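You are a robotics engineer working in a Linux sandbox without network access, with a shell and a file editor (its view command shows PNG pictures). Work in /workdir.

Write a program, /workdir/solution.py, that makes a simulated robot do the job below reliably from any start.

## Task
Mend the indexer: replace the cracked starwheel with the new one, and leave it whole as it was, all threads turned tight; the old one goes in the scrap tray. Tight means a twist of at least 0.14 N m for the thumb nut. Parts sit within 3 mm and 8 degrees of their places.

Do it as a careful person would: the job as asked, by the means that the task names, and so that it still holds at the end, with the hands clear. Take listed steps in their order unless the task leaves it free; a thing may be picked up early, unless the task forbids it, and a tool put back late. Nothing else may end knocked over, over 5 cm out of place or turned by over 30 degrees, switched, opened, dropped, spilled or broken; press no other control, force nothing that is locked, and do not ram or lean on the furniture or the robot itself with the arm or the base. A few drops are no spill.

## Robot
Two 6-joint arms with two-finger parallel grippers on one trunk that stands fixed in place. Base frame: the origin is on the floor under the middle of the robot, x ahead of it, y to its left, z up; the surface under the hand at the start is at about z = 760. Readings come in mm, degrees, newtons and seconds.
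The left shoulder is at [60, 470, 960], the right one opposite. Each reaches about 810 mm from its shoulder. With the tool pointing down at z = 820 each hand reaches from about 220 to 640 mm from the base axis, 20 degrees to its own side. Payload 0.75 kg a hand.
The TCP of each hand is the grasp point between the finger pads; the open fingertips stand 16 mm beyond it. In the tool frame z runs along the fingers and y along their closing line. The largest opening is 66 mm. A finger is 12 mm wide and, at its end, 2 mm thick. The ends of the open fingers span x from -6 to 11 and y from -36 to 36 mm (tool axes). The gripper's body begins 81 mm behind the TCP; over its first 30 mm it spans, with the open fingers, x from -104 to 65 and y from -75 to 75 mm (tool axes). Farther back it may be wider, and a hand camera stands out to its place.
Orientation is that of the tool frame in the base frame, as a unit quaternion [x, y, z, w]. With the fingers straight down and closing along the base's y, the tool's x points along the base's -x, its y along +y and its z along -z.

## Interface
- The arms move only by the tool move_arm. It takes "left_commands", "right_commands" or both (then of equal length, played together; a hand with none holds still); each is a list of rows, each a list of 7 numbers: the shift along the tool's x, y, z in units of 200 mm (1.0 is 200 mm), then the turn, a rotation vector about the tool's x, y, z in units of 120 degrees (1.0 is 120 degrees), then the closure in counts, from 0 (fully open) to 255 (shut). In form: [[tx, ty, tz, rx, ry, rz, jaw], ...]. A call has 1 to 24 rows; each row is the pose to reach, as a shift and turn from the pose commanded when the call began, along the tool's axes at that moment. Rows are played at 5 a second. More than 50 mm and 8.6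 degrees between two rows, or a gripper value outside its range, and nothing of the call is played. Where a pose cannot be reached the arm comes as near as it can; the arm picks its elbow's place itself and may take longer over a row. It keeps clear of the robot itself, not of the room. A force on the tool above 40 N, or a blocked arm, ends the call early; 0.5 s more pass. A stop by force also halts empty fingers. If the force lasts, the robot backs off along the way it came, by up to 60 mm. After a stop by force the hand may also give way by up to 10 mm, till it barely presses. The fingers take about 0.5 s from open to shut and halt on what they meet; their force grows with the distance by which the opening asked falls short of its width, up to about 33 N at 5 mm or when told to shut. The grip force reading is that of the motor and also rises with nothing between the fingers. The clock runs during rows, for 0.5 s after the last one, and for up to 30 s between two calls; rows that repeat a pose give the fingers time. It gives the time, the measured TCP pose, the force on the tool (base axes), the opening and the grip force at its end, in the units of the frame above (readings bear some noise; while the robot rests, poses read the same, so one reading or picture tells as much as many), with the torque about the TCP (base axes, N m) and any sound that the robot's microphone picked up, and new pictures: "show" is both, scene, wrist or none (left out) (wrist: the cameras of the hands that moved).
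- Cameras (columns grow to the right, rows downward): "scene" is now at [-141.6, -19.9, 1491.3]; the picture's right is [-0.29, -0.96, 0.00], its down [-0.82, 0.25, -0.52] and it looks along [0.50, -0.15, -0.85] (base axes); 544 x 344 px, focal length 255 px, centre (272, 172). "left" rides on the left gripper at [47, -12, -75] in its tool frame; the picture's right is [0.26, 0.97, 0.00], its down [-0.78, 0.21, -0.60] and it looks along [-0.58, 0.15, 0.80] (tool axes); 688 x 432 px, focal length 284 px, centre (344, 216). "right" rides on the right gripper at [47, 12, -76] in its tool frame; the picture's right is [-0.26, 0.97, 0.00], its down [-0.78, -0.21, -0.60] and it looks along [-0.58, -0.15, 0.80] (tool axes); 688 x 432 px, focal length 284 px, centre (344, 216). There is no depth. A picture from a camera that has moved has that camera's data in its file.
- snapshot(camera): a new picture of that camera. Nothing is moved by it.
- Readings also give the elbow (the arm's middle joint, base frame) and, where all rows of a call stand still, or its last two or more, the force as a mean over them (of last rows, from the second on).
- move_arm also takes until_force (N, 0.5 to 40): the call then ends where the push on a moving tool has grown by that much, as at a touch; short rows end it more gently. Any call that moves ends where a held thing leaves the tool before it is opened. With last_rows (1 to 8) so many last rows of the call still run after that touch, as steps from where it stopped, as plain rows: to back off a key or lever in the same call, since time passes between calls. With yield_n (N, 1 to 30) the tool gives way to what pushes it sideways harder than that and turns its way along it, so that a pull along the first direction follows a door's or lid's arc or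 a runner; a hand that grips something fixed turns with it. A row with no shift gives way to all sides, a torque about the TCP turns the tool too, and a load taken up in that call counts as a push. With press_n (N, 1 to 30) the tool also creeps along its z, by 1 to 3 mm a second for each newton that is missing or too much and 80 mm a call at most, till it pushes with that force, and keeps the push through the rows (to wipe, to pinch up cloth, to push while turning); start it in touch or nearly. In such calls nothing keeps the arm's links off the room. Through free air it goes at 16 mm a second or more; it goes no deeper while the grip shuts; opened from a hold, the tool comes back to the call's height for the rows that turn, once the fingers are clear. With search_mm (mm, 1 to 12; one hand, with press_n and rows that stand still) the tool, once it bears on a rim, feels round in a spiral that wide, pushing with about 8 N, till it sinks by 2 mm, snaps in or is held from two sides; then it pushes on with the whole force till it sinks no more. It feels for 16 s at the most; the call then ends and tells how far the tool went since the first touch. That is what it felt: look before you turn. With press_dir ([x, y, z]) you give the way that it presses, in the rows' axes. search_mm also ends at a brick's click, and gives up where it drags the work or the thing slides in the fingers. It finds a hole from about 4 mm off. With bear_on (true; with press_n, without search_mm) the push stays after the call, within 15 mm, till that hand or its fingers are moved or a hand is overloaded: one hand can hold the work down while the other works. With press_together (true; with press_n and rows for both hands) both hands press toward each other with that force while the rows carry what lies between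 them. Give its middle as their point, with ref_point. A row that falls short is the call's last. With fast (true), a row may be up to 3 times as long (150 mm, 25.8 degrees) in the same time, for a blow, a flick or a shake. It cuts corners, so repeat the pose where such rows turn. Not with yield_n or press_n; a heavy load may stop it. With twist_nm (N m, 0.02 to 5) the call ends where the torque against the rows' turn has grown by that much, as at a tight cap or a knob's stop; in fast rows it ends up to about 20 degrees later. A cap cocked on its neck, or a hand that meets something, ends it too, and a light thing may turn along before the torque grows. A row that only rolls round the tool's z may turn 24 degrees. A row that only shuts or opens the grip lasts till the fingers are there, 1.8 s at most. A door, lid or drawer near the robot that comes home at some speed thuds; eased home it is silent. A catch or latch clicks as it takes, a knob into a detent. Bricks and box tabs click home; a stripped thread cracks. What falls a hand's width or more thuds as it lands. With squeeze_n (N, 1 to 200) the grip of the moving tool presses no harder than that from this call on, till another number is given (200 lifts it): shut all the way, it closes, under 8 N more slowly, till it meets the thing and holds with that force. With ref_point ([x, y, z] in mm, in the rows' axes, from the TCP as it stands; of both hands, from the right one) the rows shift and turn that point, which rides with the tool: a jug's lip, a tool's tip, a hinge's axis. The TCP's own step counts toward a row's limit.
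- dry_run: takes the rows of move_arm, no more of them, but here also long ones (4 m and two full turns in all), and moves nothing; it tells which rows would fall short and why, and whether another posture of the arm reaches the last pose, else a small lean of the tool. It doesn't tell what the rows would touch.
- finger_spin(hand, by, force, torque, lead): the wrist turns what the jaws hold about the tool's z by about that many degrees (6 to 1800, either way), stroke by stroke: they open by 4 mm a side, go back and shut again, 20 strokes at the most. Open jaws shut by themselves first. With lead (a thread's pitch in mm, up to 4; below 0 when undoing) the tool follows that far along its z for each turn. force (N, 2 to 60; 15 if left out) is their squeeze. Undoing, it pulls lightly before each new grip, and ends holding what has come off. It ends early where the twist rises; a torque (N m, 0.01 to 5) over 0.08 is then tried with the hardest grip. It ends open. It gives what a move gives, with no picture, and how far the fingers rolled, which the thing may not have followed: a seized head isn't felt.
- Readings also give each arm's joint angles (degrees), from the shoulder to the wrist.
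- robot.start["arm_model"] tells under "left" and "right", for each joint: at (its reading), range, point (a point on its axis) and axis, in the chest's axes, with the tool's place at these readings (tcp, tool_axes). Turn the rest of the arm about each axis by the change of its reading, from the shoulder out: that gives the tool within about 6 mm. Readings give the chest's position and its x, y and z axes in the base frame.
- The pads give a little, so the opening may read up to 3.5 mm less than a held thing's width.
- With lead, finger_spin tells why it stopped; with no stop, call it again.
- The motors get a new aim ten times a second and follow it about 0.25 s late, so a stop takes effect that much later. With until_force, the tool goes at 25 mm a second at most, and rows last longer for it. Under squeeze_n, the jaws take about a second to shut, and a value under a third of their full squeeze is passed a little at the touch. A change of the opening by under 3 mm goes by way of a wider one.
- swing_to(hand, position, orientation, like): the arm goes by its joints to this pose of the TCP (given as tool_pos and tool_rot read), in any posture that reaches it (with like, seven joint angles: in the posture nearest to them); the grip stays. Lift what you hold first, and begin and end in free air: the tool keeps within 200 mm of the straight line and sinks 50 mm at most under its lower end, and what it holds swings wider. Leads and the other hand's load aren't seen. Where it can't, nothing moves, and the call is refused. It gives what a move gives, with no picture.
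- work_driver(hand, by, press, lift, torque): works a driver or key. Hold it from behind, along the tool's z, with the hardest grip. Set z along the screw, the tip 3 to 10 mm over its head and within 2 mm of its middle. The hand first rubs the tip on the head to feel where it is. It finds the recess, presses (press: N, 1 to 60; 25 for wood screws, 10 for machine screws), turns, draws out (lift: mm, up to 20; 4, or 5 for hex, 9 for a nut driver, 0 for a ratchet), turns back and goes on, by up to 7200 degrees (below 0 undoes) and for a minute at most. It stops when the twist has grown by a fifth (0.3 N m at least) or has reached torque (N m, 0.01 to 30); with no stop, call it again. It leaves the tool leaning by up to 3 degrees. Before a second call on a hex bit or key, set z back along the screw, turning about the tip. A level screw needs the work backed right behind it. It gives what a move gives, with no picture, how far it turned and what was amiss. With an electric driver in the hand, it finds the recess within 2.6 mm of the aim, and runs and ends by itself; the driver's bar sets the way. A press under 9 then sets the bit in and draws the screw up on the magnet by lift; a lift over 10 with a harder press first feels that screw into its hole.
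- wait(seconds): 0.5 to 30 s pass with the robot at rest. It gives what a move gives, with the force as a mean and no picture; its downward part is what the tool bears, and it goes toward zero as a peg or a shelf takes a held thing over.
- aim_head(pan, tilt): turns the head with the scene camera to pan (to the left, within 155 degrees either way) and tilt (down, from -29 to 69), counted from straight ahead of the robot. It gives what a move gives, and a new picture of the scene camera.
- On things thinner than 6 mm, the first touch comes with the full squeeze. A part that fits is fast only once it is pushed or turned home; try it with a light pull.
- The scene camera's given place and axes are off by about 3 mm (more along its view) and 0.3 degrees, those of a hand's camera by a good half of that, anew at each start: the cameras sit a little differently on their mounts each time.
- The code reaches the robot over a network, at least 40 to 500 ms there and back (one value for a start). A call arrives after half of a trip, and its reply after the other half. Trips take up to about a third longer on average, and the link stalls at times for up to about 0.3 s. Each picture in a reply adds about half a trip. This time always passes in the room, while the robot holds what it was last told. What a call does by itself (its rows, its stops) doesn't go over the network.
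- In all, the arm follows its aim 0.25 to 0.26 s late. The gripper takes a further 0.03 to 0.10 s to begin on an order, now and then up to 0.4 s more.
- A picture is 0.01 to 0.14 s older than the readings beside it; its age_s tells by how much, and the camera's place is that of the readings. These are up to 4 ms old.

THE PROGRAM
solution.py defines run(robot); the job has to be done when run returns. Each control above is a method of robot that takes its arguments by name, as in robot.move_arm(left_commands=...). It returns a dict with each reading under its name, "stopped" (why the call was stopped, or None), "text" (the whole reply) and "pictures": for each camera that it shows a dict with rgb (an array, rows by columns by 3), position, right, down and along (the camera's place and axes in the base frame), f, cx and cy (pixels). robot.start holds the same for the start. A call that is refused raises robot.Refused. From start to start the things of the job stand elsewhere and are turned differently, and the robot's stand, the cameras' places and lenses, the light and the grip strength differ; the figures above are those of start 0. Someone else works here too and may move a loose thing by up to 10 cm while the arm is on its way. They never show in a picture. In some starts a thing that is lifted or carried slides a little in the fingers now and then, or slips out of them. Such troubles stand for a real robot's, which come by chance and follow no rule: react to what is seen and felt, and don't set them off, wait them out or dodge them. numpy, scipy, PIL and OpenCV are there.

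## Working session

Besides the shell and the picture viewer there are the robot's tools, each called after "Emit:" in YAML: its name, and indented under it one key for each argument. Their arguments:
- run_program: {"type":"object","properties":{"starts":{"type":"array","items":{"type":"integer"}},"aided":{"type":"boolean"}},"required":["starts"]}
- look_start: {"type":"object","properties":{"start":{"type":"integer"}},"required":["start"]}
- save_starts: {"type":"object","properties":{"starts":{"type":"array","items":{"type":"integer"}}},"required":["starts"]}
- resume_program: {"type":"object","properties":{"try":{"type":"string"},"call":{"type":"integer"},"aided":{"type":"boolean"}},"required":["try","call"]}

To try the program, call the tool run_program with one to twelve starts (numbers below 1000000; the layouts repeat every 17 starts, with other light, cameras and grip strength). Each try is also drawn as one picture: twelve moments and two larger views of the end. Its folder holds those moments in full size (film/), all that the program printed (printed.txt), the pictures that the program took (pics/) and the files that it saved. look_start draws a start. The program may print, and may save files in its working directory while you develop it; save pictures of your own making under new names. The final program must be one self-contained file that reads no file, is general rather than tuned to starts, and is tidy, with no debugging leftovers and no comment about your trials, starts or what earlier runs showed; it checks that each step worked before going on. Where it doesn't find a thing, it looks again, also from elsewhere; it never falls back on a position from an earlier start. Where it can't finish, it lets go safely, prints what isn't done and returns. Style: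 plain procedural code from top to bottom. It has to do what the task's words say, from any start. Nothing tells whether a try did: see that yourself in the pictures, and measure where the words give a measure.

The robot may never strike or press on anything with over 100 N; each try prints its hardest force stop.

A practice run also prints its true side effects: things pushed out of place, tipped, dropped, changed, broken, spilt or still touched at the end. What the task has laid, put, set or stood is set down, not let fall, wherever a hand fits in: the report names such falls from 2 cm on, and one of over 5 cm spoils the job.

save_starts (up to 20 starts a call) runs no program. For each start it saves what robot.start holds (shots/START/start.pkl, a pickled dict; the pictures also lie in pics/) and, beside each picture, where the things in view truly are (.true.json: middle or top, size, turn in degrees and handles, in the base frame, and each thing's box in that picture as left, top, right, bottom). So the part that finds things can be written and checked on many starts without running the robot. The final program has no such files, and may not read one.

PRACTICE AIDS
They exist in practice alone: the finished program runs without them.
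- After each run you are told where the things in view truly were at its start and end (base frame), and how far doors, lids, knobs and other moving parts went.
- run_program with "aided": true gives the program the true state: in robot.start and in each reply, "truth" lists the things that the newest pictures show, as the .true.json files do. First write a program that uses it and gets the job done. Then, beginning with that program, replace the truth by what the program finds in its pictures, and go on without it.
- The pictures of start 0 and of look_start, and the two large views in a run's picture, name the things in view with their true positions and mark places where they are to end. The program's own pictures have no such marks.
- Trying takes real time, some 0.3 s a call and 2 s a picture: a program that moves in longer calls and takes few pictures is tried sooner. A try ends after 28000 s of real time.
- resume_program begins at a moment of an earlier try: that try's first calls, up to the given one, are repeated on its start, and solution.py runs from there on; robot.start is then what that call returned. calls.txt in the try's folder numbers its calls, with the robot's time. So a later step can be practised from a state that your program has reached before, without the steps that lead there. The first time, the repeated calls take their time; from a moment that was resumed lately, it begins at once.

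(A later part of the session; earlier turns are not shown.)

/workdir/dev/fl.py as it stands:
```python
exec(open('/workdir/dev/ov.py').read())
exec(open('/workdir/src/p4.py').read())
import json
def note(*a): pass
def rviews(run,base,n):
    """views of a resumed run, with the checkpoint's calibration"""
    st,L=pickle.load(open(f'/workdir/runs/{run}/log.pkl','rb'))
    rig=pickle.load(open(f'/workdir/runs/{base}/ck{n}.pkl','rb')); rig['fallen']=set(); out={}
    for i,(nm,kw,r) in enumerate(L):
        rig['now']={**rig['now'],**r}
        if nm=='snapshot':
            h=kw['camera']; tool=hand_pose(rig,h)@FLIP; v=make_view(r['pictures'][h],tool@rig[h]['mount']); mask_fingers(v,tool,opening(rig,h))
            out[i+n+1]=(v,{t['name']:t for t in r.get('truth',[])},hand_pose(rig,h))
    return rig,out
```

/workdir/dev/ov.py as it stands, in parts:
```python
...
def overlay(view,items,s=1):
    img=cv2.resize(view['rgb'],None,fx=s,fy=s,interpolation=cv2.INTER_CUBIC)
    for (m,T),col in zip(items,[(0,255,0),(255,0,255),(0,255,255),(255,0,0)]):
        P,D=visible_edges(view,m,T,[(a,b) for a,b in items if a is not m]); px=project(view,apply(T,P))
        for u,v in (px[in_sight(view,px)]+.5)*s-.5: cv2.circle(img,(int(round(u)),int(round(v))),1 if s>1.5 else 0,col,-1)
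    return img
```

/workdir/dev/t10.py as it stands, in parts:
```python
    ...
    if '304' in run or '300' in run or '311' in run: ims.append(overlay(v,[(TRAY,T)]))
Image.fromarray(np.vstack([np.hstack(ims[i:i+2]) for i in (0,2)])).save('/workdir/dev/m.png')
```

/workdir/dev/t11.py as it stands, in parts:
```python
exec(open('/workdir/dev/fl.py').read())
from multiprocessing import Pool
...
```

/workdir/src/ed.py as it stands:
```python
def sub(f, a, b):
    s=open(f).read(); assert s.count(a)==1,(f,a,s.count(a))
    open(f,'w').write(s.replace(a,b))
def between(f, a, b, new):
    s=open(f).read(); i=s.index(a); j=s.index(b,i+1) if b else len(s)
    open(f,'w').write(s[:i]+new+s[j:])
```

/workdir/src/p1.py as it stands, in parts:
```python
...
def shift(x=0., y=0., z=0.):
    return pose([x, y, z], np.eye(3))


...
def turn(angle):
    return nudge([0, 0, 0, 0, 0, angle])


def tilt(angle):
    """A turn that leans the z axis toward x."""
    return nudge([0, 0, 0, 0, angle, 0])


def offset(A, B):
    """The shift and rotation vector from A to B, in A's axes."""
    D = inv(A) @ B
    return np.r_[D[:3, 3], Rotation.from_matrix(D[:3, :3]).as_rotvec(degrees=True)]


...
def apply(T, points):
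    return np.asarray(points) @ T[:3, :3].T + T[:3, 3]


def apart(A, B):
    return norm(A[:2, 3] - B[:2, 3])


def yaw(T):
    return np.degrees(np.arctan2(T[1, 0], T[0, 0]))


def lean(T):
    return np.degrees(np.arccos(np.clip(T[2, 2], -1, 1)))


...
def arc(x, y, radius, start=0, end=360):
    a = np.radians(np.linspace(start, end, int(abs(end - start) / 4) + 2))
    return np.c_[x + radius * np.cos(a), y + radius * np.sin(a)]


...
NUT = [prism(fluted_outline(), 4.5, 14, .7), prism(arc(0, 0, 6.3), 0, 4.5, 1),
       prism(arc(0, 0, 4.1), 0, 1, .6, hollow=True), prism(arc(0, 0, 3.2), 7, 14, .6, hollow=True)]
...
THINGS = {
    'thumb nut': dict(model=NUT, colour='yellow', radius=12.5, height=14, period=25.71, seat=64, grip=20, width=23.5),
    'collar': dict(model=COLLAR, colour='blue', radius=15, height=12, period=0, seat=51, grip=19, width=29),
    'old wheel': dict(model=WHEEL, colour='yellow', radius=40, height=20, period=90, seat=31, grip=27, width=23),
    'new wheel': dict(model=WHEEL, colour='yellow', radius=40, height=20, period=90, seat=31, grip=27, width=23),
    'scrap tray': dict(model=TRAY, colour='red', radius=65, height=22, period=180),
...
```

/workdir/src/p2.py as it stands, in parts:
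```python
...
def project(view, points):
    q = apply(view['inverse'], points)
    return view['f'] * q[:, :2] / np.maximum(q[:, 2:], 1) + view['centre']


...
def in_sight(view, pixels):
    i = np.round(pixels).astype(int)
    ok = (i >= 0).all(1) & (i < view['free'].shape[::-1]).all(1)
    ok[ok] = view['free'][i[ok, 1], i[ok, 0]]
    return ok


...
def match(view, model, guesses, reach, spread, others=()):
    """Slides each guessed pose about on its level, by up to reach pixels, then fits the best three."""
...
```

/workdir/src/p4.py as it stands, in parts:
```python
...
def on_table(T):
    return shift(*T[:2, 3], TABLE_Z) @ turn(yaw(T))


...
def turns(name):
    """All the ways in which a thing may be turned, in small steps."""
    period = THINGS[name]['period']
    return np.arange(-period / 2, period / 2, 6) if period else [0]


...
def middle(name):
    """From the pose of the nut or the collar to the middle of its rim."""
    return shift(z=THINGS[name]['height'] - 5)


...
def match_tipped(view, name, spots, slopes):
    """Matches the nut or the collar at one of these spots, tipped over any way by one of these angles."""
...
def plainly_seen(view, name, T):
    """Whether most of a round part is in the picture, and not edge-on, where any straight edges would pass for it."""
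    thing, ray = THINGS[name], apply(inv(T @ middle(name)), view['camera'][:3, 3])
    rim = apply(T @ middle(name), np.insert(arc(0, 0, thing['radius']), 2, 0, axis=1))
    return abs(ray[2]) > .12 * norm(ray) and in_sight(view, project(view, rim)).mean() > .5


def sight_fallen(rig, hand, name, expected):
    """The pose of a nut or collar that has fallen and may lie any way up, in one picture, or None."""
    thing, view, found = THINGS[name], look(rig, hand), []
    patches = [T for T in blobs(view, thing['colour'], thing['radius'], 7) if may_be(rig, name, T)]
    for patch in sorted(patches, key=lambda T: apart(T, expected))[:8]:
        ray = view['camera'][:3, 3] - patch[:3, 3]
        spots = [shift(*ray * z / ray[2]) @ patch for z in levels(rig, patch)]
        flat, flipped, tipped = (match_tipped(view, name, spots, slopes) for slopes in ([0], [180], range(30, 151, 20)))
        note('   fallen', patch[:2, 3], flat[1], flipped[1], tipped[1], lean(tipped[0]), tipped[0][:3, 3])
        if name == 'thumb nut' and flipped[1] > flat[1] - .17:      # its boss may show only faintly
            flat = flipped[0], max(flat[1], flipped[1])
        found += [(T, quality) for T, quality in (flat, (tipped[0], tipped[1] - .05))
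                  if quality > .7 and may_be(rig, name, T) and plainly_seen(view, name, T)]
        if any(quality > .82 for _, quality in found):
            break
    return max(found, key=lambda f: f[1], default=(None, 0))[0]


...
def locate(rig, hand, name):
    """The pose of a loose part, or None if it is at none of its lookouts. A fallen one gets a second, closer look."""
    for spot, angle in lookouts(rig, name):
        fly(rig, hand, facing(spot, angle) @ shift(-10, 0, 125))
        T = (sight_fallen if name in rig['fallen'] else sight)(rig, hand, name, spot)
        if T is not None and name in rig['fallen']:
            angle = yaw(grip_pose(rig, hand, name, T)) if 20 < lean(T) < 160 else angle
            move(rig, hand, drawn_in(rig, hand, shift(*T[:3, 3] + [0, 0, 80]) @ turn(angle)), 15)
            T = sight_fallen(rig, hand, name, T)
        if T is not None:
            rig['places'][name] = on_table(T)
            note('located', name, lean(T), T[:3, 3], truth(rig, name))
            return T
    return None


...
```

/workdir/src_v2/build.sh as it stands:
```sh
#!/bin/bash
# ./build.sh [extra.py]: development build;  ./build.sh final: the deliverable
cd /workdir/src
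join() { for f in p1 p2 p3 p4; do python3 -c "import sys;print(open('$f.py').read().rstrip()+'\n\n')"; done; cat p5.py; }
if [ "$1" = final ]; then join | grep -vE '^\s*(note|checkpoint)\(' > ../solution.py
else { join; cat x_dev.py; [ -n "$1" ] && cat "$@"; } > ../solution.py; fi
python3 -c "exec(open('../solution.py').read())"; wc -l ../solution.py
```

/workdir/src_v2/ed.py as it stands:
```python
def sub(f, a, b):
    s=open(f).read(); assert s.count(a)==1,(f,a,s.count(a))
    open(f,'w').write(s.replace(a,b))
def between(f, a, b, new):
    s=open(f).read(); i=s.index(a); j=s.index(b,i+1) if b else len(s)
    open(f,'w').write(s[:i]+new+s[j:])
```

```bash
cd /workdir; cat > dev/t12.py <<'E'
exec(open('/workdir/dev/fl.py').read())
from PIL import Image
rig,V=rviews('038_start301','036_start301',266); name='thumb nut'; ims=[]
for k in [k for k in V if k>282][:8]:
    v,t,H=V[k]; t=t.get(name); c=np.array([327.,49,773]); best=None
    T,q=match_tipped(v,name,[shift(327,49,760)],range(30,151,20))
    T9,q9=match_tipped(v,name,[shift(327,49,760)],[90])
    ray=apply(inv(T9@middle(name)),v['camera'][:3,3])
    print(k,'hand',offset(np.eye(4),H)[[0,1,2,5]],'q %.2f lean %d'%(q,lean(T)),'| q90 %.2f lean %d cos %.2f'%(q9,lean(T9),abs(ray[2])/norm(ray)),plainly_seen(v,name,T9))
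    im=overlay(v,[(NUT,T9)],1); p=project(v,[c])[0].astype(int).clip([110,80],[578,352])
    im=cv2.resize(im[p[1]-80:p[1]+80,p[0]-110:p[0]+110],None,fx=1.6,fy=1.6,interpolation=cv2.INTER_CUBIC); cv2.putText(im,str(k),(5,20),0,.6,(255,0,255),2); ims.append(im)
Image.fromarray(np.vstack([np.hstack(ims[i:i+4]) for i in (0,4)])).save('/workdir/dev/m.png')
E
python3 dev/t12.py
```

```text
284 hand [309.4  44.9 883.2   0.1] q 0.56 lean 67 | q90 0.88 lean 89 cos 0.29 True
286 hand [314.2  50.1 887.5 -55.1] q 0.61 lean 72 | q90 0.85 lean 89 cos 0.21 True
288 hand [325.7  52.6 849.8  -1.9] q 0.61 lean 108 | q90 0.48 lean 86 cos 0.20 True
291 hand [315.   37.2 883.8  55. ] q 0.92 lean 93 | q90 0.92 lean 93 cos 0.04 False
303 hand [314.1  49.4 885.3   0.3] q 0.63 lean 110 | q90 0.51 lean 86 cos 0.21 True
305 hand [319.7  56.3 888.4 -54.7] q 0.86 lean 89 | q90 0.86 lean 89 cos 0.19 True
307 hand [325.9  50.8 850.3  -2.2] q 0.62 lean 108 | q90 0.49 lean 91 cos 0.04 False
310 hand [309.3  43.1 885.7  -0.3] q 0.57 lean 109 | q90 0.50 lean 90 cos 0.20 True
```

View /workdir/dev/m.png

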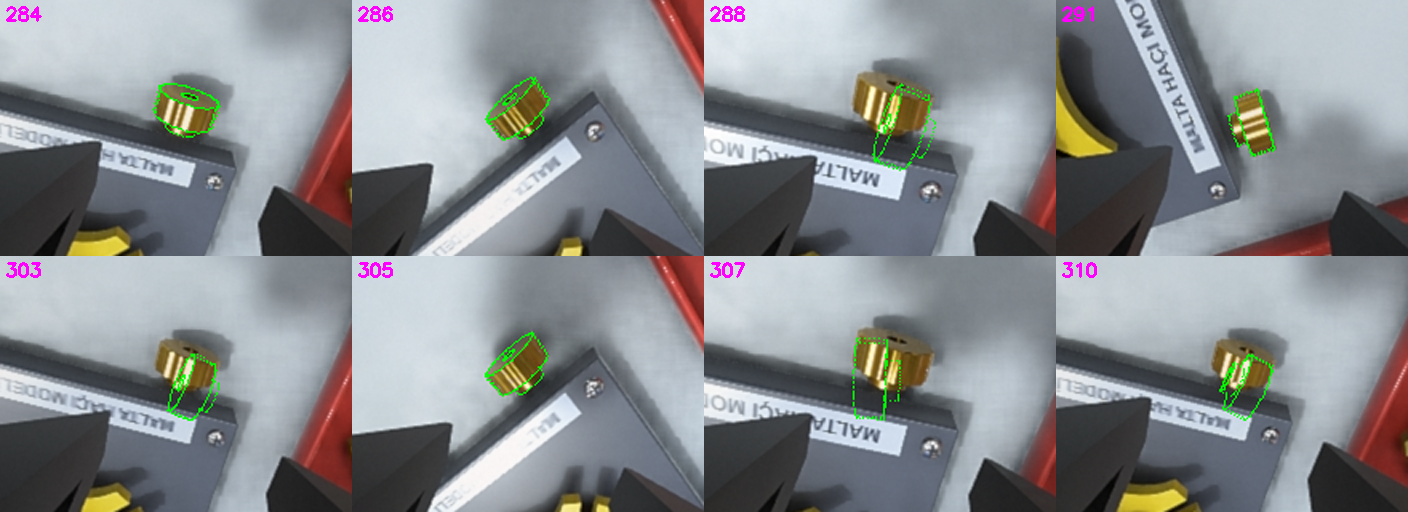

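```bash
cd /workdir/src; cat > /tmp/e.py <<'E'
from ed import *
between('p4.py','def match_tipped(','def sight_fallen(','''def face_on(view, name, T):
    """How squarely the camera sees a round part, from 0 (edge-on, where any straight edges pass for it) to 1."""
    ray = apply(inv(T @ middle(name)), view['camera'][:3, 3])
    return abs(ray[2]) / norm(ray)


def match_tipped(view, name, spots, slopes):
    """Matches the nut or the collar at one of these spots, tipped over any way by one of these angles."""
    thing, guesses = THINGS[name], []
    for slope in slopes:
        sin, cos = np.abs(tilt(slope)[::2, 2])
        for heading in np.linspace(0, 360, int(3 + 15 * sin), endpoint=False):
            lying = shift(z=thing['radius'] * sin + 5 * cos) @ turn(heading) @ tilt(slope) @ inv(middle(name))
            guesses += [spot @ lying for spot in spots]
    guesses = [T for T in guesses if face_on(view, name, T) > .2] or guesses
    T = match(view, thing['model'], guesses, 12, [5, 5, 5, 5, 5, 5])[0]
    return match(view, thing['model'], [T @ turn(a) for a in turns(name)], 2, [3, 3, 3, 3, 3, 5])


def plainly_seen(view, name, T):
    """Whether most of a round part is in the picture, and not edge-on."""
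    rim = apply(T @ middle(name), np.insert(arc(0, 0, THINGS[name]['radius']), 2, 0, axis=1))
    return face_on(view, name, T) > .12 and in_sight(view, project(view, rim)).mean() > .5


''')
E
PYTHONPATH=. python3 /tmp/e.py; cd ..; cat > dev/t13.py <<'E'
exec(open('/workdir/dev/fl.py').read())
from multiprocessing import Pool
RUNS=[('026_start209','025_start209',263),('028_start209','025_start209',263),('029_start209','025_start209',263),('030_start107','022_start107',253),('031_start106','022_start106',288),('032_start106','022_start106',288),('034_start106','022_start106',288),('038_start301','036_start301',266)]
def one(a):
    global look
    rig,V=rviews(*a); out=[]; name='thumb nut'; seen={}
    for k,(v,t,H) in V.items():
        t=t.get(name)
        if not t or H[2,3]<870 or t['centre'][2]<700 or t['centre'][2]>810: continue
        key=(tuple(t['centre']),round(yaw(H)/30),round(H[0,3]/30),round(H[1,3]/30))
        seen[key]=seen.get(key,0)+1
        if seen[key]>2 or t['tilt'] in (0,180) and seen[key]>1: continue
        look=lambda *a:v
        T=sight_fallen(rig,'left',name,H); c=np.array(t['centre'])
        vis=bool(in_sight(v,project(v,[c+[2,2,0]]))[0])
        if T is None: r='miss' if vis else 'hidden'
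        else:
            d=apart(T@shift(z=7),shift(*c)); r='ok' if d<13 and abs(lean(T)-t['tilt'])<15 else 'ATT' if d<20 else 'FP'
        out.append((a[0][:3],k,t['tilt'],r,None if T is None else (round(lean(T)),round(d))))
        v.pop('maps',None)
    return out
R=sum(Pool(2).map(one,RUNS,1),[])
from collections import Counter
print(sorted(Counter(('flat' if r[2] in (0,180) else 'tipped',r[3]) for r in R).items()))
print([r for r in R if r[3] in ('ATT','FP','miss')])
E
time OMP_NUM_THREADS=1 python3 dev/t13.py
```

```text
[(('flat', 'hidden'), 23), (('flat', 'ok'), 62), (('tipped', 'ATT'), 4), (('tipped', 'hidden'), 20), (('tipped', 'miss'), 49), (('tipped', 'ok'), 32)]
[('028', 356, 125, 'ATT', (55, 6)), ('029', 280, 129, 'miss', None), ('029', 284, 129, 'ATT', (50, 4)), ('029', 289, 129, 'ATT', (53, 5)), ('029', 300, 129, 'miss', None), ('029', 304, 129, 'ATT', (50, 4)), ('030', 327, 90, 'miss', None), ('030', 329, 90, 'miss', None), ('030', 419, 90, 'miss', None), ('030', 421, 90, 'miss', None), ('030', 510, 90, 'miss', None), ('030', 553, 90, 'miss', None), ('030', 639, 90, 'miss', None), ('030', 641, 90, 'miss', None), ('030', 761, 90, 'miss', None), ('030', 849, 90, 'miss', None), ('030', 851, 90, 'miss', None), ('031', 385, 90, 'miss', None), ('031', 392, 90, 'miss', None), ('031', 402, 90, 'miss', None), ('031', 404, 90, 'miss', None), ('031', 411, 90, 'miss', None), ('032', 386, 90, 'miss', None), ('032', 390, 90, 'miss', None), ('034', 327, 90, 'miss', None), ('034', 408, 90, 'miss', None), ('034', 488, 90, 'miss', None), ('034', 564, 90, 'miss', None), ('034', 645, 90, 'miss', None), ('034', 647, 90, 'miss', None), ('034', 725, 90, 'miss', None), ('034', 807, 90, 'miss', None), ('034', 889, 90, 'miss', None), ('034', 891, 90, 'miss', None), ('034', 893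, 90, 'miss', None), ('034', 976, 90, 'miss', None), ('034', 1071, 90, 'miss', None), ('034', 1130, 90, 'miss', None), ('034', 1153, 90, 'miss', None), ('034', 1170, 90, 'miss', None), ('034', 1172, 90, 'miss', None), ('034', 1192, 90, 'miss', None), ('034', 1194, 90, 'miss', None), ('038', 284, 90, 'miss', None), ('038', 291, 90, 'miss', None), ('038', 303, 90, 'miss', None), ('038', 310, 90, 'miss', None), ('038', 314, 90, 'miss', None), ('038', 326, 90, 'miss', None), ('038', 340, 90, 'miss', None), ('038', 352, 90, 'miss', None), ('038', 363, 90, 'miss', None), ('038', 375, 90, 'miss', None)]
real	2m55.969s
user	5m20.911s
sys	0m3.262s
```

```bash
cd /workdir/src; cat > /tmp/e.py <<'E'
from ed import *
between('p4.py','''        if T is not None and name in rig['fallen']:''','''        if T is not None:
            rig['places'][name] = on_table(T)
            note('located\'''','')
sub('p4.py'," A fallen one gets a second, closer look.","")
E
PYTHONPATH=. python3 /tmp/e.py; sed -n '/^def locate/,/^def track_held/p' p4.py; ./build.sh x8.py; cat ../dev/cfg.json
```

```text
def locate(rig, hand, name):
    """The pose of a loose part, or None if it is at none of its lookouts."""
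    for spot, angle in lookouts(rig, name):
        fly(rig, hand, facing(spot, angle) @ shift(-10, 0, 125))
        T = (sight_fallen if name in rig['fallen'] else sight)(rig, hand, name, spot)
        if T is not None:
            rig['places'][name] = on_table(T)
            note('located', name, lean(T), T[:3, 3], truth(rig, name))
            return T
    return None


def track_held(rig, hand, view):
1403 ../solution.py
{"seed":11,"count":9,"run":"036_start301","n":266,"wild":0.7}
```

Emit:
resume_program:
  try: "036_start301"
  call: 266
  aided: true

```text
start 301: the program ran to its end; ended at 633 s after 93 calls; force stops 0; side effects: none; picture: runs/039_start301/film.png
truly, at the start (base frame, mm): new starwheel middle [424.0, -152.0, 770.0], turned -82.0 degrees; thrust collar middle [410.0, 12.0, 817.0], turned -90.0 degrees; thumb nut middle [410.0, 12.0, 831.0], turned -90.0 degrees; cracked starwheel middle [410.0, 12.0, 801.0], turned -90.0 degrees; scrap tray top [320.0, 170.0, 764.0], turned -90.0 degrees; scrap tray middle [320.0, 170.0, 771.0], turned -90.0 degrees; driver disc middle [412.0, -45.0, 794.0], turned to 0.0 degrees (shut 0.0, open 360.0); indexer leaflet middle [493.0, 321.0, 893.0], turned -89.0 degrees
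truly, at the end (base frame, mm): new starwheel middle [410.0, 12.0, 801.0], turned -90.0 degrees; thrust collar middle [410.0, 12.0, 817.0], turned -90.0 degrees; thumb nut middle [172.0, 18.0, 53.0], turned -100.0 degrees; cracked starwheel middle [321.0, 163.0, 774.0], turned -89.0 degrees; scrap tray top [320.0, 170.0, 764.0], turned -90.0 degrees; driver disc middle [412.0, -45.0, 794.0], turned to 0.0 degrees (shut 0.0, open 360.0); scrap tray middle [320.0, 170.0, 771.0], turned -90.0 degrees; indexer leaflet middle [493.0, 321.0, 893.0], turned -89.0 degrees
truly, parts that move: driver disc turns from 0 (shut) to 360 (open) degrees: 0 at the start, 0 to 0 on the way, 0 at the end
0 call 282 dropped at [-95.4  29.4  91.8] landed (array([-105.6,   32.8]), (0.0, -61.0, 180))
   recovered in 72 calls; tilt now (0,)
FLOOR
```

```bash
cd /workdir; echo '{"seed":12,"count":10,"run":"036_start301","n":266,"wild":0.7}' > dev/cfg.json; grep "CHECKPOINT fitting the collar" runs/036_start309/notes.txt
```

```text
250 CHECKPOINT fitting the collar 250 350.20
```

Emit:
resume_program:
  try: "036_start301"
  call: 266
  aided: true

```text
start 301: the program ran to its end; ended at 696 s after 128 calls; force stops 0; side effects: geneva nut is still touched; picture: runs/040_start301/film.png
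truly, at the start (base frame, mm): new starwheel middle [424.0, -152.0, 770.0], turned -82.0 degrees; thrust collar middle [410.0, 12.0, 817.0], turned -90.0 degrees; thumb nut middle [410.0, 12.0, 831.0], turned -90.0 degrees; cracked starwheel middle [410.0, 12.0, 801.0], turned -90.0 degrees; scrap tray top [320.0, 170.0, 764.0], turned -90.0 degrees; scrap tray middle [320.0, 170.0, 771.0], turned -90.0 degrees; driver disc middle [412.0, -45.0, 794.0], turned to 0.0 degrees (shut 0.0, open 360.0); indexer leaflet middle [493.0, 321.0, 893.0], turned -89.0 degrees
truly, at the end (base frame, mm): new starwheel middle [410.0, 12.0, 801.0], turned -90.0 degrees; thrust collar middle [410.0, 12.0, 817.0], turned -90.0 degrees; thumb nut middle [90.0, 52.0, 147.0], turned -53.0 degrees; cracked starwheel middle [322.0, 163.0, 774.0], turned -89.0 degrees; scrap tray top [320.0, 170.0, 764.0], turned -90.0 degrees; driver disc middle [412.0, -45.0, 794.0], turned to 0.0 degrees (shut 0.0, open 360.0); scrap tray middle [320.0, 170.0, 771.0], turned -90.0 degrees; indexer leaflet middle [493.0, 321.0, 893.0], turned -89.0 degrees
truly, parts that move: driver disc turns from 0 (shut) to 360 (open) degrees: 0 at the start, 0 to 0 on the way, 0 at the end
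0 call 282 dropped at [-96.7  29.6  90.3] landed (array([-92.6,  67.8]), (0.0, -36.0, 180))
   recovered in 68 calls; tilt now (0,)
1 call 355 dropped at [-95.4  27.2  90.8] landed (array([-143.6,   46.8]), (-3.0, -24.0, 90))
   recovered in 34 calls; tilt now (0,)
FLOOR
```

```bash
cd /workdir; python3 - <<'E'
import pickle,numpy as np
from scipy.spatial.transform import Rotation
for run in ('033_start106','035_start103','039_start301','040_start301'):
    st,L=pickle.load(open(f'/workdir/runs/{run}/log.pkl','rb'))
    nm,kw,r=L[-2]; h='left' if 'left_commands' in kw else 'right'
    R=Rotation.from_quat(r[h+'_tool_rot']).as_matrix()
    print(run,nm,len(kw[h+'_commands']),r[h+'_tool_pos'],'hand tilt %.0f'%np.degrees(np.arccos(-R[2,2])))
E
echo '{"seed":13,"count":12,"run":"036_start309","n":250,"wild":0.0}' > dev/cfg.json
```

```text
033_start106 move_arm 3 [362.3, -119.4, 850.4] hand tilt 39
035_start103 move_arm 3 [304.7, -45.4, 846.1] hand tilt 50
039_start301 move_arm 3 [309.7, 32.7, 851.4] hand tilt 61
040_start301 move_arm 3 [311.7, 35.6, 847.3] hand tilt 60
```

Emit:
resume_program:
  try: "036_start309"
  call: 250
  aided: true

```text
start 309: the program ran to its end; ended at 905 s after 355 calls; force stops 0; side effects: none; picture: runs/041_start309/film.png
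truly, at the start (base frame, mm): new starwheel middle [324.0, -274.0, 770.0], turned -46.0 degrees; thrust collar middle [410.0, -38.0, 817.0], turned -90.0 degrees; thumb nut middle [410.0, -38.0, 831.0], turned -90.0 degrees; cracked starwheel middle [410.0, -38.0, 801.0], turned -90.0 degrees; scrap tray top [320.0, 120.0, 764.0], turned -90.0 degrees; scrap tray middle [320.0, 120.0, 771.0], turned -90.0 degrees; driver disc middle [412.0, -95.0, 794.0], turned to 0.0 degrees (shut 0.0, open 360.0); indexer leaflet middle [495.0, 266.0, 893.0], turned -91.0 degrees
truly, at the end (base frame, mm): new starwheel middle [410.0, -38.0, 801.0], turned 0.0 degrees; thrust collar middle [410.0, -38.0, 817.0], turned -90.0 degrees; thumb nut middle [298.0, -113.0, 767.0], turned -40.0 degrees; cracked starwheel middle [325.0, 114.0, 774.0], turned -90.0 degrees; scrap tray top [320.0, 120.0, 764.0], turned -90.0 degrees; indexer leaflet middle [495.0, 266.0, 893.0], turned -91.0 degrees; scrap tray middle [320.0, 120.0, 771.0], turned -90.0 degrees; driver disc middle [412.0, -95.0, 794.0], turned to -0.2 degrees (shut 0.0, open 360.0)
truly, parts that move: driver disc turns from 0 (shut) to 360 (open) degrees: 0 at the start, -0.2 to 0 on the way, -0.2 at the end
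0 call 267 dropped at [ -2.9   2.1 105.4] landed (array([-111. ,  -73.1]), (0.0, 19.0, 180))
   recovered in 75 calls; tilt now (0,)
1 call 346 dropped at [ -1.6   1.4 104. ] landed (array([-142. ,  -71.1]), (0.0, -109.0, 0))
   recovered in 13 calls; tilt now (1,)
2 call 363 dropped at [  0.3   2.3 104.9] landed (array([-116. ,  -58.1]), (0.0, -110.0, 0))
   recovered in 14 calls; tilt now (1,)
3 call 381 dropped at [ -0.5   1.8 106.7] landed (array([-116. ,  -56.1]), (0.0, -109.0, 0))
   recovered in 14 calls; tilt now (0,)
4 call 399 dropped at [ -1.8   2.2 108.6] landed (array([-92. , -41.1]), (0.0, -110.0, 0))
   recovered in 12 calls; tilt now (0,)
5 call 414 dropped at [  0.7   1.4 107.9] landed (array([-57. , -20.1]), (19.0, -108.0, 0))
   recovered in 12 calls; tilt now (7,)
6 call 430 dropped at [-20.4  -2.2 105.7] landed (array([-91. ,   6.9]), (0.0, -109.0, 0))
   recovered in 13 calls; tilt now (0,)
7 call 446 dropped at [-17.4   2.8 108.2] landed (array([-97. ,  15.9]), (0.0, -78.0, 180))
   recovered in 74 calls; tilt now (0,)
8 call 524 dropped at [ -0.5  -0.5 107. ] landed (array([-141. ,  -75.1]), (0.0, -19.0, 0))
   recovered in 16 calls; tilt now (0,)
9 call 544 dropped at [ -2.2   0.3 105. ] landed (array([-136. ,  -68.1]), (0.0, -18.0, 0))
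   recovered in 14 calls; tilt now (0,)
10 call 562 dropped at [  0.2   1.8 106.4] landed (array([-110. ,  -55.1]), (0.0, -25.0, 0))
   recovered in 14 calls; tilt now (0,)
11 call 580 dropped at [ -3.1   0.6 107.7] landed (array([-98. , -46.1]), (0.0, -31.0, 0))
```

```bash
cd /workdir/src; cat build.sh; ./build.sh final; cd ..; wc solution.py; awk 'length>120' solution.py | wc -l; grep -n -i -E "note\(|checkpoint|truth|pickle|open\(|imwrite|start [0-9]|trial|earlier run" solution.py; python3 -m pyflakes solution.py 2>&1 | head; cp solution.py dev/final_b.py; md5sum solution.py
```

```text
#!/bin/bash
# ./build.sh [extra.py]: development build;  ./build.sh final: the deliverable
cd /workdir/src
join() { for f in p1 p2 p3 p4; do python3 -c "import sys;print(open('$f.py').read().rstrip()+'\n\n')"; done; cat p5.py; }
if [ "$1" = final ]; then join | grep -vE '^\s*(note|checkpoint)\(' > ../solution.py
else { join; cat x_dev.py; [ -n "$1" ] && cat "$@"; } > ../solution.py; fi
python3 -c "exec(open('../solution.py').read())"; wc -l ../solution.py
1291 ../solution.py
 1291  7453 55984 solution.py
0
python3.13: No module named pyflakes
354e304aabf94bf8d14bf2b5205478ca  solution.py
```

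```bash
cd /workdir; sed -n 1,420p solution.py
```

```text
"""Replaces the cracked starwheel of a Geneva indexer.

Lengths are in mm and angles in degrees. Poses are upright 4 x 4 matrices: a part's pose lies in the middle of its
underside, the indexer's on the table under its post, a hand's at the TCP. The arms' readings are off by some
millimetres and degrees. Each hand therefore measures its own error against the indexer, whenever it sees it.
"""
import cv2
import numpy as np
from numpy.linalg import inv, norm
from scipy.spatial.transform import Rotation


# ---------------------------------------------------------------- poses

def pose(position, rotation):
    T = np.eye(4)
    T[:3, :3], T[:3, 3] = rotation, position
    return T


def shift(x=0., y=0., z=0.):
    return pose([x, y, z], np.eye(3))


def nudge(v):
    """The pose of a shift and a rotation vector."""
    return pose(v[:3], Rotation.from_rotvec(v[3:], degrees=True).as_matrix())


def turn(angle):
    return nudge([0, 0, 0, 0, 0, angle])


def tilt(angle):
    """A turn that leans the z axis toward x."""
    return nudge([0, 0, 0, 0, angle, 0])


def offset(A, B):
    """The shift and rotation vector from A to B, in A's axes."""
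    D = inv(A) @ B
    return np.r_[D[:3, 3], Rotation.from_matrix(D[:3, :3]).as_rotvec(degrees=True)]


def difference(A, B):
    """The shift and rotation vector from A to B, in the base's axes."""
    return (offset(A, B).reshape(2, 3) @ A[:3, :3].T).ravel()


def amend(T, v):
    """The pose, shifted and turned about its own origin by a difference."""
    return pose(T[:3, 3] + v[:3], nudge(v)[:3, :3] @ T[:3, :3])


def apply(T, points):
    return np.asarray(points) @ T[:3, :3].T + T[:3, 3]


def apart(A, B):
    return norm(A[:2, 3] - B[:2, 3])


def yaw(T):
    return np.degrees(np.arctan2(T[1, 0], T[0, 0]))


def lean(T):
    return np.degrees(np.arccos(np.clip(T[2, 2], -1, 1)))


# ---------------------------------------------------------------- the things, as sets of upright prisms

def arc(x, y, radius, start=0, end=360):
    a = np.radians(np.linspace(start, end, int(abs(end - start) / 4) + 2))
    return np.c_[x + radius * np.cos(a), y + radius * np.sin(a)]


def rectangle(x0, x1, y0, y1):
    return np.array([[x0, y0], [x1, y0], [x1, y1], [x0, y1]], float)


def rounded_rectangle(x, y, radius):
    corners = rectangle(radius - x, x - radius, radius - y, y - radius)
    return np.vstack([arc(*corner, radius, 90 * k + 180, 90 * k + 270) for k, corner in enumerate(corners)])


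def corner_angle(a, b, opposite):
    return np.degrees(np.arccos((a * a + b * b - opposite * opposite) / (2 * a * b)))


def prism(outline, bottom, top, gap=1.5, hollow=False):
    """A prism over a counter-clockwise outline, sampled every gap. Hollow ones (bores, labels) hide nothing."""
    ring = np.vstack([outline, outline[:1]])
    ring = ring[np.r_[True, norm(np.diff(ring, axis=0), axis=1) > 1e-6]]
    steps = np.diff(ring, axis=0)
    tangents = steps / norm(steps, axis=1, keepdims=True)
    along = np.r_[0, np.cumsum(norm(steps, axis=1))]
    s = np.arange(gap / 2, along[-1], gap)
    k = np.searchsorted(along, s) - 1
    origin = outline.min(0) - 1
    inside = np.zeros(((outline.max(0) + 1 - origin) * 4).astype(int)[::-1] + 1, np.uint8)
    cv2.fillPoly(inside, [np.round((outline - origin) * 64).astype(np.int32)], 1, shift=4)
    return dict(corners=ring[:-1], sides=tangents, points=ring[k] + tangents[k] * (s - along[k])[:, None],
                tangents=tangents[k], bottom=bottom, top=top, hollow=hollow, origin=origin,
                inside=cv2.erode(inside, np.ones((5, 5), np.uint8)) > 0)


def star_outline(tip=39.6, slot=3.5, root=14.9, hollow=28.55, centres=56):
    span = corner_angle(centres, hollow, tip)
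    mouth = np.sqrt(tip ** 2 - slot ** 2)
    notch = np.array([[mouth, -slot], [root, -slot], [root, slot], [mouth, slot]]) @ turn(45)[:2, :2].T
    quarter = np.vstack([arc(centres, 0, hollow, 180 + span, 180 - span), notch])
    return np.vstack([quarter @ turn(a)[:2, :2].T for a in (0, 90, 180, 270)])


def fluted_outline(radius=12.5, depth=.9, flutes=14):
    a = np.linspace(0, 2 * np.pi, 6 * flutes, endpoint=False)
    return np.c_[np.cos(a), np.sin(a)] * np.c_[radius - depth * np.abs(np.sin(a * flutes / 2))]


def driver_outline(radius=27.9, relief=40.3, centres=56):
    a, b = corner_angle(centres, radius, relief), corner_angle(centres, relief, radius)
    return np.vstack([arc(0, -centres, radius, a - 90, 270 - a), arc(0, -2 * centres, relief, 90 + b, 90 - b)])


TABLE_Z = 760
PLATE = (-67.9, 55.6, -126.7, 62.7)
STUD_TOP = 75.5
TRAY_FLOOR = 4
FRAME = [prism(rectangle(*PLATE), 0, 18.6, 2.5),
         prism(rectangle(-65.6, -54.4, -43.6, 45.3), 0, 18.8, 2.5, hollow=True),
         prism(driver_outline(), 29.4, 38.8),
         prism(arc(18.9, -56, 5.8), 38.8, 61.4),
         prism(arc(0, 0, 9.7), 18.6, 31),
         prism(arc(0, 0, 3.9), 31, 63.5),
         prism(arc(0, 0, 2.9), 63.5, STUD_TOP)]
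WHEEL = [prism(star_outline(), 0, 7.8), prism(arc(0, 0, 11.8), 7.8, 20), prism(arc(0, 0, 4.2), 0, 20, hollow=True)]
COLLAR = [prism(arc(0, 0, 14.9), 0, 12), prism(arc(0, 0, 4.5), 0, 12, hollow=True)]
NUT = [prism(fluted_outline(), 4.5, 14, .7), prism(arc(0, 0, 6.3), 0, 4.5, 1),
       prism(arc(0, 0, 4.1), 0, 1, .6, hollow=True), prism(arc(0, 0, 3.2), 7, 14, .6, hollow=True)]
TRAY = [prism(rounded_rectangle(57.5, 62.5, 7), 20.5, 22, 2.5)]

# period: the turn after which it looks the same (0 if round); seat: its height on the post;
# grip: the TCP's height over its underside; width: the opening when it is held
THINGS = {
    'thumb nut': dict(model=NUT, colour='yellow', radius=12.5, height=14, period=25.71, seat=64, grip=20, width=23.5),
    'collar': dict(model=COLLAR, colour='blue', radius=15, height=12, period=0, seat=51, grip=19, width=29),
    'old wheel': dict(model=WHEEL, colour='yellow', radius=40, height=20, period=90, seat=31, grip=27, width=23),
    'new wheel': dict(model=WHEEL, colour='yellow', radius=40, height=20, period=90, seat=31, grip=27, width=23),
    'scrap tray': dict(model=TRAY, colour='red', radius=65, height=22, period=180),
}


def raised(model, height):
    return [dict(s, bottom=s['bottom'] + height, top=s['top'] + height) for s in model]


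def assembly(names):
    """The indexer with these parts on its post."""
    return FRAME + [s for name in names for s in raised(THINGS[name]['model'], THINGS[name]['seat'])]


# ---------------------------------------------------------------- pictures

FLIP = pose([0, 0, 0], np.diag([-1., 1, -1]))       # between a hand's upright axes and its tool's axes
RAY_STEPS = np.array([1, 2, 3, 4.5, 6, 8, 10, 12, 15, 18, 21, 24, 28, 32, 36, 41, 46, 52, 58])

# One finger in the tool's axes, y counted from its pad: two convex hulls, and three edges that the camera sees.
FINGER_HULLS = [
    np.array([[9, 0, 17.5], [9, 2, 17.5], [-2, 0, 17.5], [-2, 2, 17.5], [-19, 7, -58], [-19, 30, -58], [21, 5, -37],
              [15, 27, -40], [-19, 0, -30]]),
    np.array([[x, y, z] for y in (6, 32)
              for x, z in ((20, -37), (25, -41), (27, -47), (26, -53), (20, -58), (-19, -66), (-19, -58))])]
FINGER_EDGES = [([7.5, .1, 16.6], [1, 0, 16.4], 8), ([8.34, 4.51, 14], [14.23, 15.7, -14], 20),
                ([-2.57, .3, 14], [-18.23, 4.56, -30], 24)]


def camera_pose(picture):
    axes = np.array([picture['right'], picture['down'], picture['along']]).T
    return pose(picture['position'], Rotation.from_matrix(axes).as_matrix())


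def make_view(picture, camera):
    red, green, blue = picture['rgb'].astype(np.float32).transpose(2, 0, 1)
    return dict(rgb=picture['rgb'], camera=camera, inverse=inv(camera), f=picture['f'],
                centre=np.array([picture['cx'], picture['cy']]) - .5, free=np.ones(red.shape, bool),
                features=np.dstack([(red + green + blue) / 3, red - green, (red + green) / 2 - blue]))


def project(view, points):
    q = apply(view['inverse'], points)
    return view['f'] * q[:, :2] / np.maximum(q[:, 2:], 1) + view['centre']


def mask_fingers(view, tool, width):
    free = view['free'].astype(np.uint8)
    for side in (-1, 1):
        for hull in FINGER_HULLS:
            pixels = project(view, apply(tool, (hull + [0, width / 2, 0]) * [1, side, 1]))
            cv2.fillConvexPoly(free, cv2.convexHull(np.clip(pixels, -5000, 5000).astype(np.int32)), 0)
    view['free'] = cv2.erode(free, np.ones((7, 7), np.uint8)) > 0


def in_sight(view, pixels):
    i = np.round(pixels).astype(int)
    ok = (i >= 0).all(1) & (i < view['free'].shape[::-1]).all(1)
    ok[ok] = view['free'][i[ok, 1], i[ok, 0]]
    return ok


def hidden(model, points, eye):
    rays = (eye - points) / norm(eye - points, axis=1, keepdims=True)
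    probes = points[:, None] + RAY_STEPS[:, None] * rays[:, None]
    hit = np.zeros(probes.shape[:2], bool)
    for s in model:
        if not s['hollow']:
            near = (probes[..., 2] > s['bottom'] + .1) & (probes[..., 2] < s['top'] - .1)
            i = ((probes[near][:, :2] - s['origin']) * 4 + .5).astype(int)
            i = i.clip(0, np.array(s['inside'].shape[::-1]) - 1)
            hit[near] |= s['inside'][i[:, 1], i[:, 0]]
    return hit.any(1)


def faces_eye(points, tangents, eye):
    return tangents[:, 1] * (eye[0] - points[:, 0]) > tangents[:, 0] * (eye[1] - points[:, 1])


def prism_edges(s, eye):
    """Points and directions of a prism's rims and silhouette, as far as they face the eye."""
    front = faces_eye(s['points'], s['tangents'], eye) & (not s['hollow'])
    rims = (front | (eye[2] > s['top']), s['top']), (front | (eye[2] < s['bottom']), s['bottom'])
    points = [np.insert(s['points'][seen], 2, z, axis=1) for seen, z in rims]
    directions = [np.insert(s['tangents'][seen], 2, 0, axis=1) for seen, _ in rims]
    front = faces_eye(s['corners'], s['sides'], eye) & (not s['hollow'])
    heights = np.arange(s['bottom'] + 1, s['top'] - .5, 1.5)
    for corner in s['corners'][front != np.roll(front, 1)]:
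        points.append(np.c_[np.tile(corner, (len(heights), 1)), heights])
        directions.append(np.tile([0., 0, 1], (len(heights), 1)))
    return np.vstack(points), np.vstack(directions)


def visible_edges(view, model, T, others=()):
    """The model's edges that neither it nor the others, given as (model, pose), hide."""
    eye = apply(inv(T), view['camera'][:3, 3])
    points, directions = map(np.vstack, zip(*[prism_edges(s, eye) for s in model]))
    for other, U in [(model, T), *others]:
        keep = ~hidden(other, apply(inv(U) @ T, points), apply(inv(U) @ T, eye))
        points, directions = points[keep], directions[keep]
    return points, directions


def pixels_and_normals(view, T, points, directions):
    pixels = project(view, apply(T, points))
    along = project(view, apply(T, points + .1 * directions)) - pixels
    along /= norm(along, axis=1, keepdims=True) + 1e-9
    return pixels, along[:, ::-1] * [-1, 1]


def nearest_edges(view, pixels, normals, reach):
    """The distance along each normal to the likeliest edge in the picture, and its strength from 0 to 1."""
    d = np.arange(-reach - 1.5, reach + 1.51, .5)
    profile = 0
    for side in (-1.2, 0, 1.2):
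        at = pixels[:, None] + d[:, None] * normals[:, None] + side * normals[:, None, ::-1] * [1, -1]
        profile += cv2.remap(view['features'], at.astype(np.float32), None, cv2.INTER_LINEAR,
                             borderMode=cv2.BORDER_REPLICATE) / 3
    slope = norm(profile[:, 4:] - profile[:, :-4], axis=2)
    mid, d = slope[:, 1:-1], d[3:-3]
    strength = np.where((mid >= slope[:, :-2]) & (mid > slope[:, 2:]), mid ** 2 / (mid ** 2 + 20 ** 2), 0)
    k = np.argmax(strength * mid ** .25 * np.exp(-(d / reach) ** 2), axis=1)
    i = np.arange(len(k))
    a, b, c = slope[i, k], slope[i, k + 1], slope[i, k + 2]
    return d[k] + np.clip(.25 * (a - c) / np.minimum(a - 2 * b + c, -1e-6), -.25, .25), strength[i, k]


def fit_edges(view, T, points, directions, expected, spread, reach):
    """One round of pulling a pose onto the picture's edges. Gives it with the share of edges that agree."""
    pixels, normals = pixels_and_normals(view, T, points, directions)
    ok = in_sight(view, pixels)
    if ok.sum() < 25:
        return T, 0.
    points, pixels, normals = points[ok], pixels[ok], normals[ok]
    miss, strength = nearest_edges(view, pixels, normals, reach)
    jacobian = np.stack([((project(view, apply(T @ nudge(.01 * e), points)) - pixels) * normals).sum(1) * 100
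                         for e in np.eye(6)], 1)
    stiffness = np.diag(1 / np.square(spread))
    pull = stiffness @ offset(T, expected)
    step = np.zeros(6)
    for _ in range(6):
        weighted = jacobian.T * .3 * strength / (1 + (4 * (miss - jacobian @ step) / reach) ** 2) ** 2
        step = np.linalg.solve(weighted @ jacobian + stiffness, weighted @ miss + pull)
    return T @ nudge(step), np.mean((np.abs(miss - jacobian @ step) < 1) & (strength > .25))


def fit(view, model, T, spread, others=()):
    """The model's pose in the picture, within about spread of T, and the quality of the match from 0 to 1."""
    expected, quality = T, 0.
    for reach in (8, 6, 5, 4, 3, 2, 2):
        T, quality = fit_edges(view, T, *visible_edges(view, model, T, others), expected, spread, reach)
    return T, quality


def edge_maps(view):
    """For each of eight directions, how near each pixel is to an edge that faces that way."""
    if 'maps' not in view:
        smooth = cv2.GaussianBlur(view['features'], (0, 0), 1)
        gx, gy = cv2.Sobel(smooth, -1, 1, 0) / 4, cv2.Sobel(smooth, -1, 0, 1) / 4
        xx, yy, xy = (gx * gx).sum(2), (gy * gy).sum(2), (gx * gy).sum(2)
        maps = []
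        for a in np.arange(8) * np.pi / 4:
            m = np.clip(((xx - yy) * np.cos(a) + 2 * xy * np.sin(a)) / (xx + yy + 25 ** 2), 0, 1) ** 2
            m = cv2.GaussianBlur(cv2.dilate(m.astype(np.float32), np.ones((3, 3))), (0, 0), 1.3)
            maps.append(np.pad(np.where(view['free'], m, .2), 1, constant_values=.2))
        view['maps'] = np.array(maps)
    return view['maps']


def match(view, model, guesses, reach, spread, others=()):
    """Slides each guessed pose about on its level, by up to reach pixels, then fits the best three."""
    maps = edge_maps(view)
    grid = np.arange(-reach, reach + 1, 2)
    found = []
    for T in guesses:
        points, directions = visible_edges(view, model, T, others)
        if len(points) < 25:
            continue
        few = slice(None, None, len(points) // 300 + 1)
        pixels, normals = pixels_and_normals(view, T, points[few], directions[few])
        k = np.round(np.arctan2(normals[:, 1], normals[:, 0]) * 8 / np.pi).astype(int) % 8
        i = np.round(pixels).astype(int) + 1
        u, v = np.clip(i[:, :1] + grid, 0, maps.shape[2] - 1), np.clip(i[:, 1:] + grid, 0, maps.shape[1] - 1)
        score = maps[k[:, None, None], v[:, :, None], u[:, None, :]].mean(0)
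        row, column = np.unravel_index(score.argmax(), score.shape)
        centre = apply(T, points.mean(0))
        pixel = project(view, [centre])[0] + grid[[column, row]]
        ray = view['camera'][:3, :3] @ [*(pixel - view['centre']), view['f']]
        way = view['camera'][:3, 3] - centre
        found.append((score.max(), shift(*(way - ray * way[2] / ray[2])) @ T))
    found.sort(key=lambda f: -f[0])
    fits = [fit(view, model, T, spread, others) for _, T in found[:3]]
    return max(fits, key=lambda f: f[1], default=(guesses[0], 0.))


def match_leaning(view, model, T, quality, others=()):
    """Tries whether a thing that matches poorly at T leans. Gives the pose and quality that hold."""
    tilts = [(0, 0)] + [(size * np.cos(a), size * np.sin(a)) for size in (7, 15) for a in np.arange(8) * np.pi / 4]
    guesses, spread = [T @ nudge([0, 0, z, x, y, 0]) for x, y in tilts for z in (-5, 0, 5)], [6, 6, 6, 4, 4, 4]
    U, better = fit(view, model, match(view, model, guesses, 10, spread, others)[0], spread, others)
    return (U, better) if better > quality + .12 else (T, quality)


def blobs(view, colour, radius, height):
    """Upright poses on the table under patches of this colour and about this radius, the clearest first."""
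    red, green, blue = view['rgb'].astype(np.float32).transpose(2, 0, 1)
    excess = dict(red=red - np.maximum(green, blue), yellow=np.minimum(red, green) - blue,
                  blue=blue - np.maximum(red, green))[colour]
    tint = np.clip(excess / (view['rgb'].max(2) + np.float32(30)), 0, .4) * view['free']
    x, y = np.mgrid[140:660:2., -520:520:2.]
    pixels = project(view, np.c_[x.ravel(), y.ravel(), np.full(x.size, TABLE_Z + height)])
    plan = cv2.remap(tint, pixels.reshape(*x.shape, 2).clip(-9, 9999).astype(np.float32), None, cv2.INTER_LINEAR)
    score = cv2.GaussianBlur(plan, (0, 0), radius / 4) - cv2.GaussianBlur(plan, (0, 0), radius / 2)
    peaks = np.argwhere((score == cv2.dilate(score, np.ones((int(radius), int(radius))))) & (score > .02))
    return [shift(x[i, j], y[i, j], TABLE_Z) for i, j in sorted(peaks, key=lambda p: -score[p[0], p[1]])]


def camera_mount(picture, tool, width):
    """Where a hand's camera really sits on its tool, from the fingers in its picture."""
    view = make_view(picture, camera_pose(picture))
    points, directions = [], []
    for a, b, count in FINGER_EDGES:
        for side in (-1, 1):
            line = (np.linspace(a, b, count) + [0, width / 2, 0]) * [1, side, 1]
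            points.append(line)
            directions.append(np.gradient(line, axis=0))
    T = tool
    for reach in (14, 12, 10, 8, 6, 4, 3, 2, 2):
        T, _ = fit_edges(view, T, np.vstack(points), np.vstack(directions), tool, [3, 3, 3, .02, .02, .02], reach)
    return inv(T) @ view['camera']


# ---------------------------------------------------------------- arms

HANDS = ('left', 'right')
JOINTS = [0, 1, 3, 4, 5, 6]
STICTION = np.array([.22, .78, .25, .06, .05, .2])      # how far each joint's aim runs ahead before it moves
WRIST = 200                                             # from the TCP up to the wrist's centre
REACH = 594                                             # from a shoulder, with the fingers down
ROW_UNITS = np.array([200, 200, 200, 120, 120, 120])


def call(rig, control, **arguments):
    reply = getattr(rig['robot'], control)(**arguments)
    rig['now'] = {**rig['now'], **reply}
    return reply


def read_pose(rig, hand):
    now = rig['now']
    return pose(now[hand + '_tool_pos'], Rotation.from_quat(now[hand + '_tool_rot']).as_matrix()) @ FLIP


def hand_pose(rig, hand):
    return amend(read_pose(rig, hand), rig[hand]['error'])


def as_read(rig, hand, H):
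    """What the hand reads when it is at this pose."""
    return amend(H, -rig[hand]['error'])


def opening(rig, hand):
    return rig['now'][hand + '_grip_width']


def forward(arm, angles):
    """The hand's pose at these joint angles, and how it moves with each of them."""
    T, axes = arm['chest'], []
    for joint, angle in zip(JOINTS, angles):
        axis, point = (np.array(arm['model'][key][joint]) for key in ('axis', 'point'))
        axis /= norm(axis)
```

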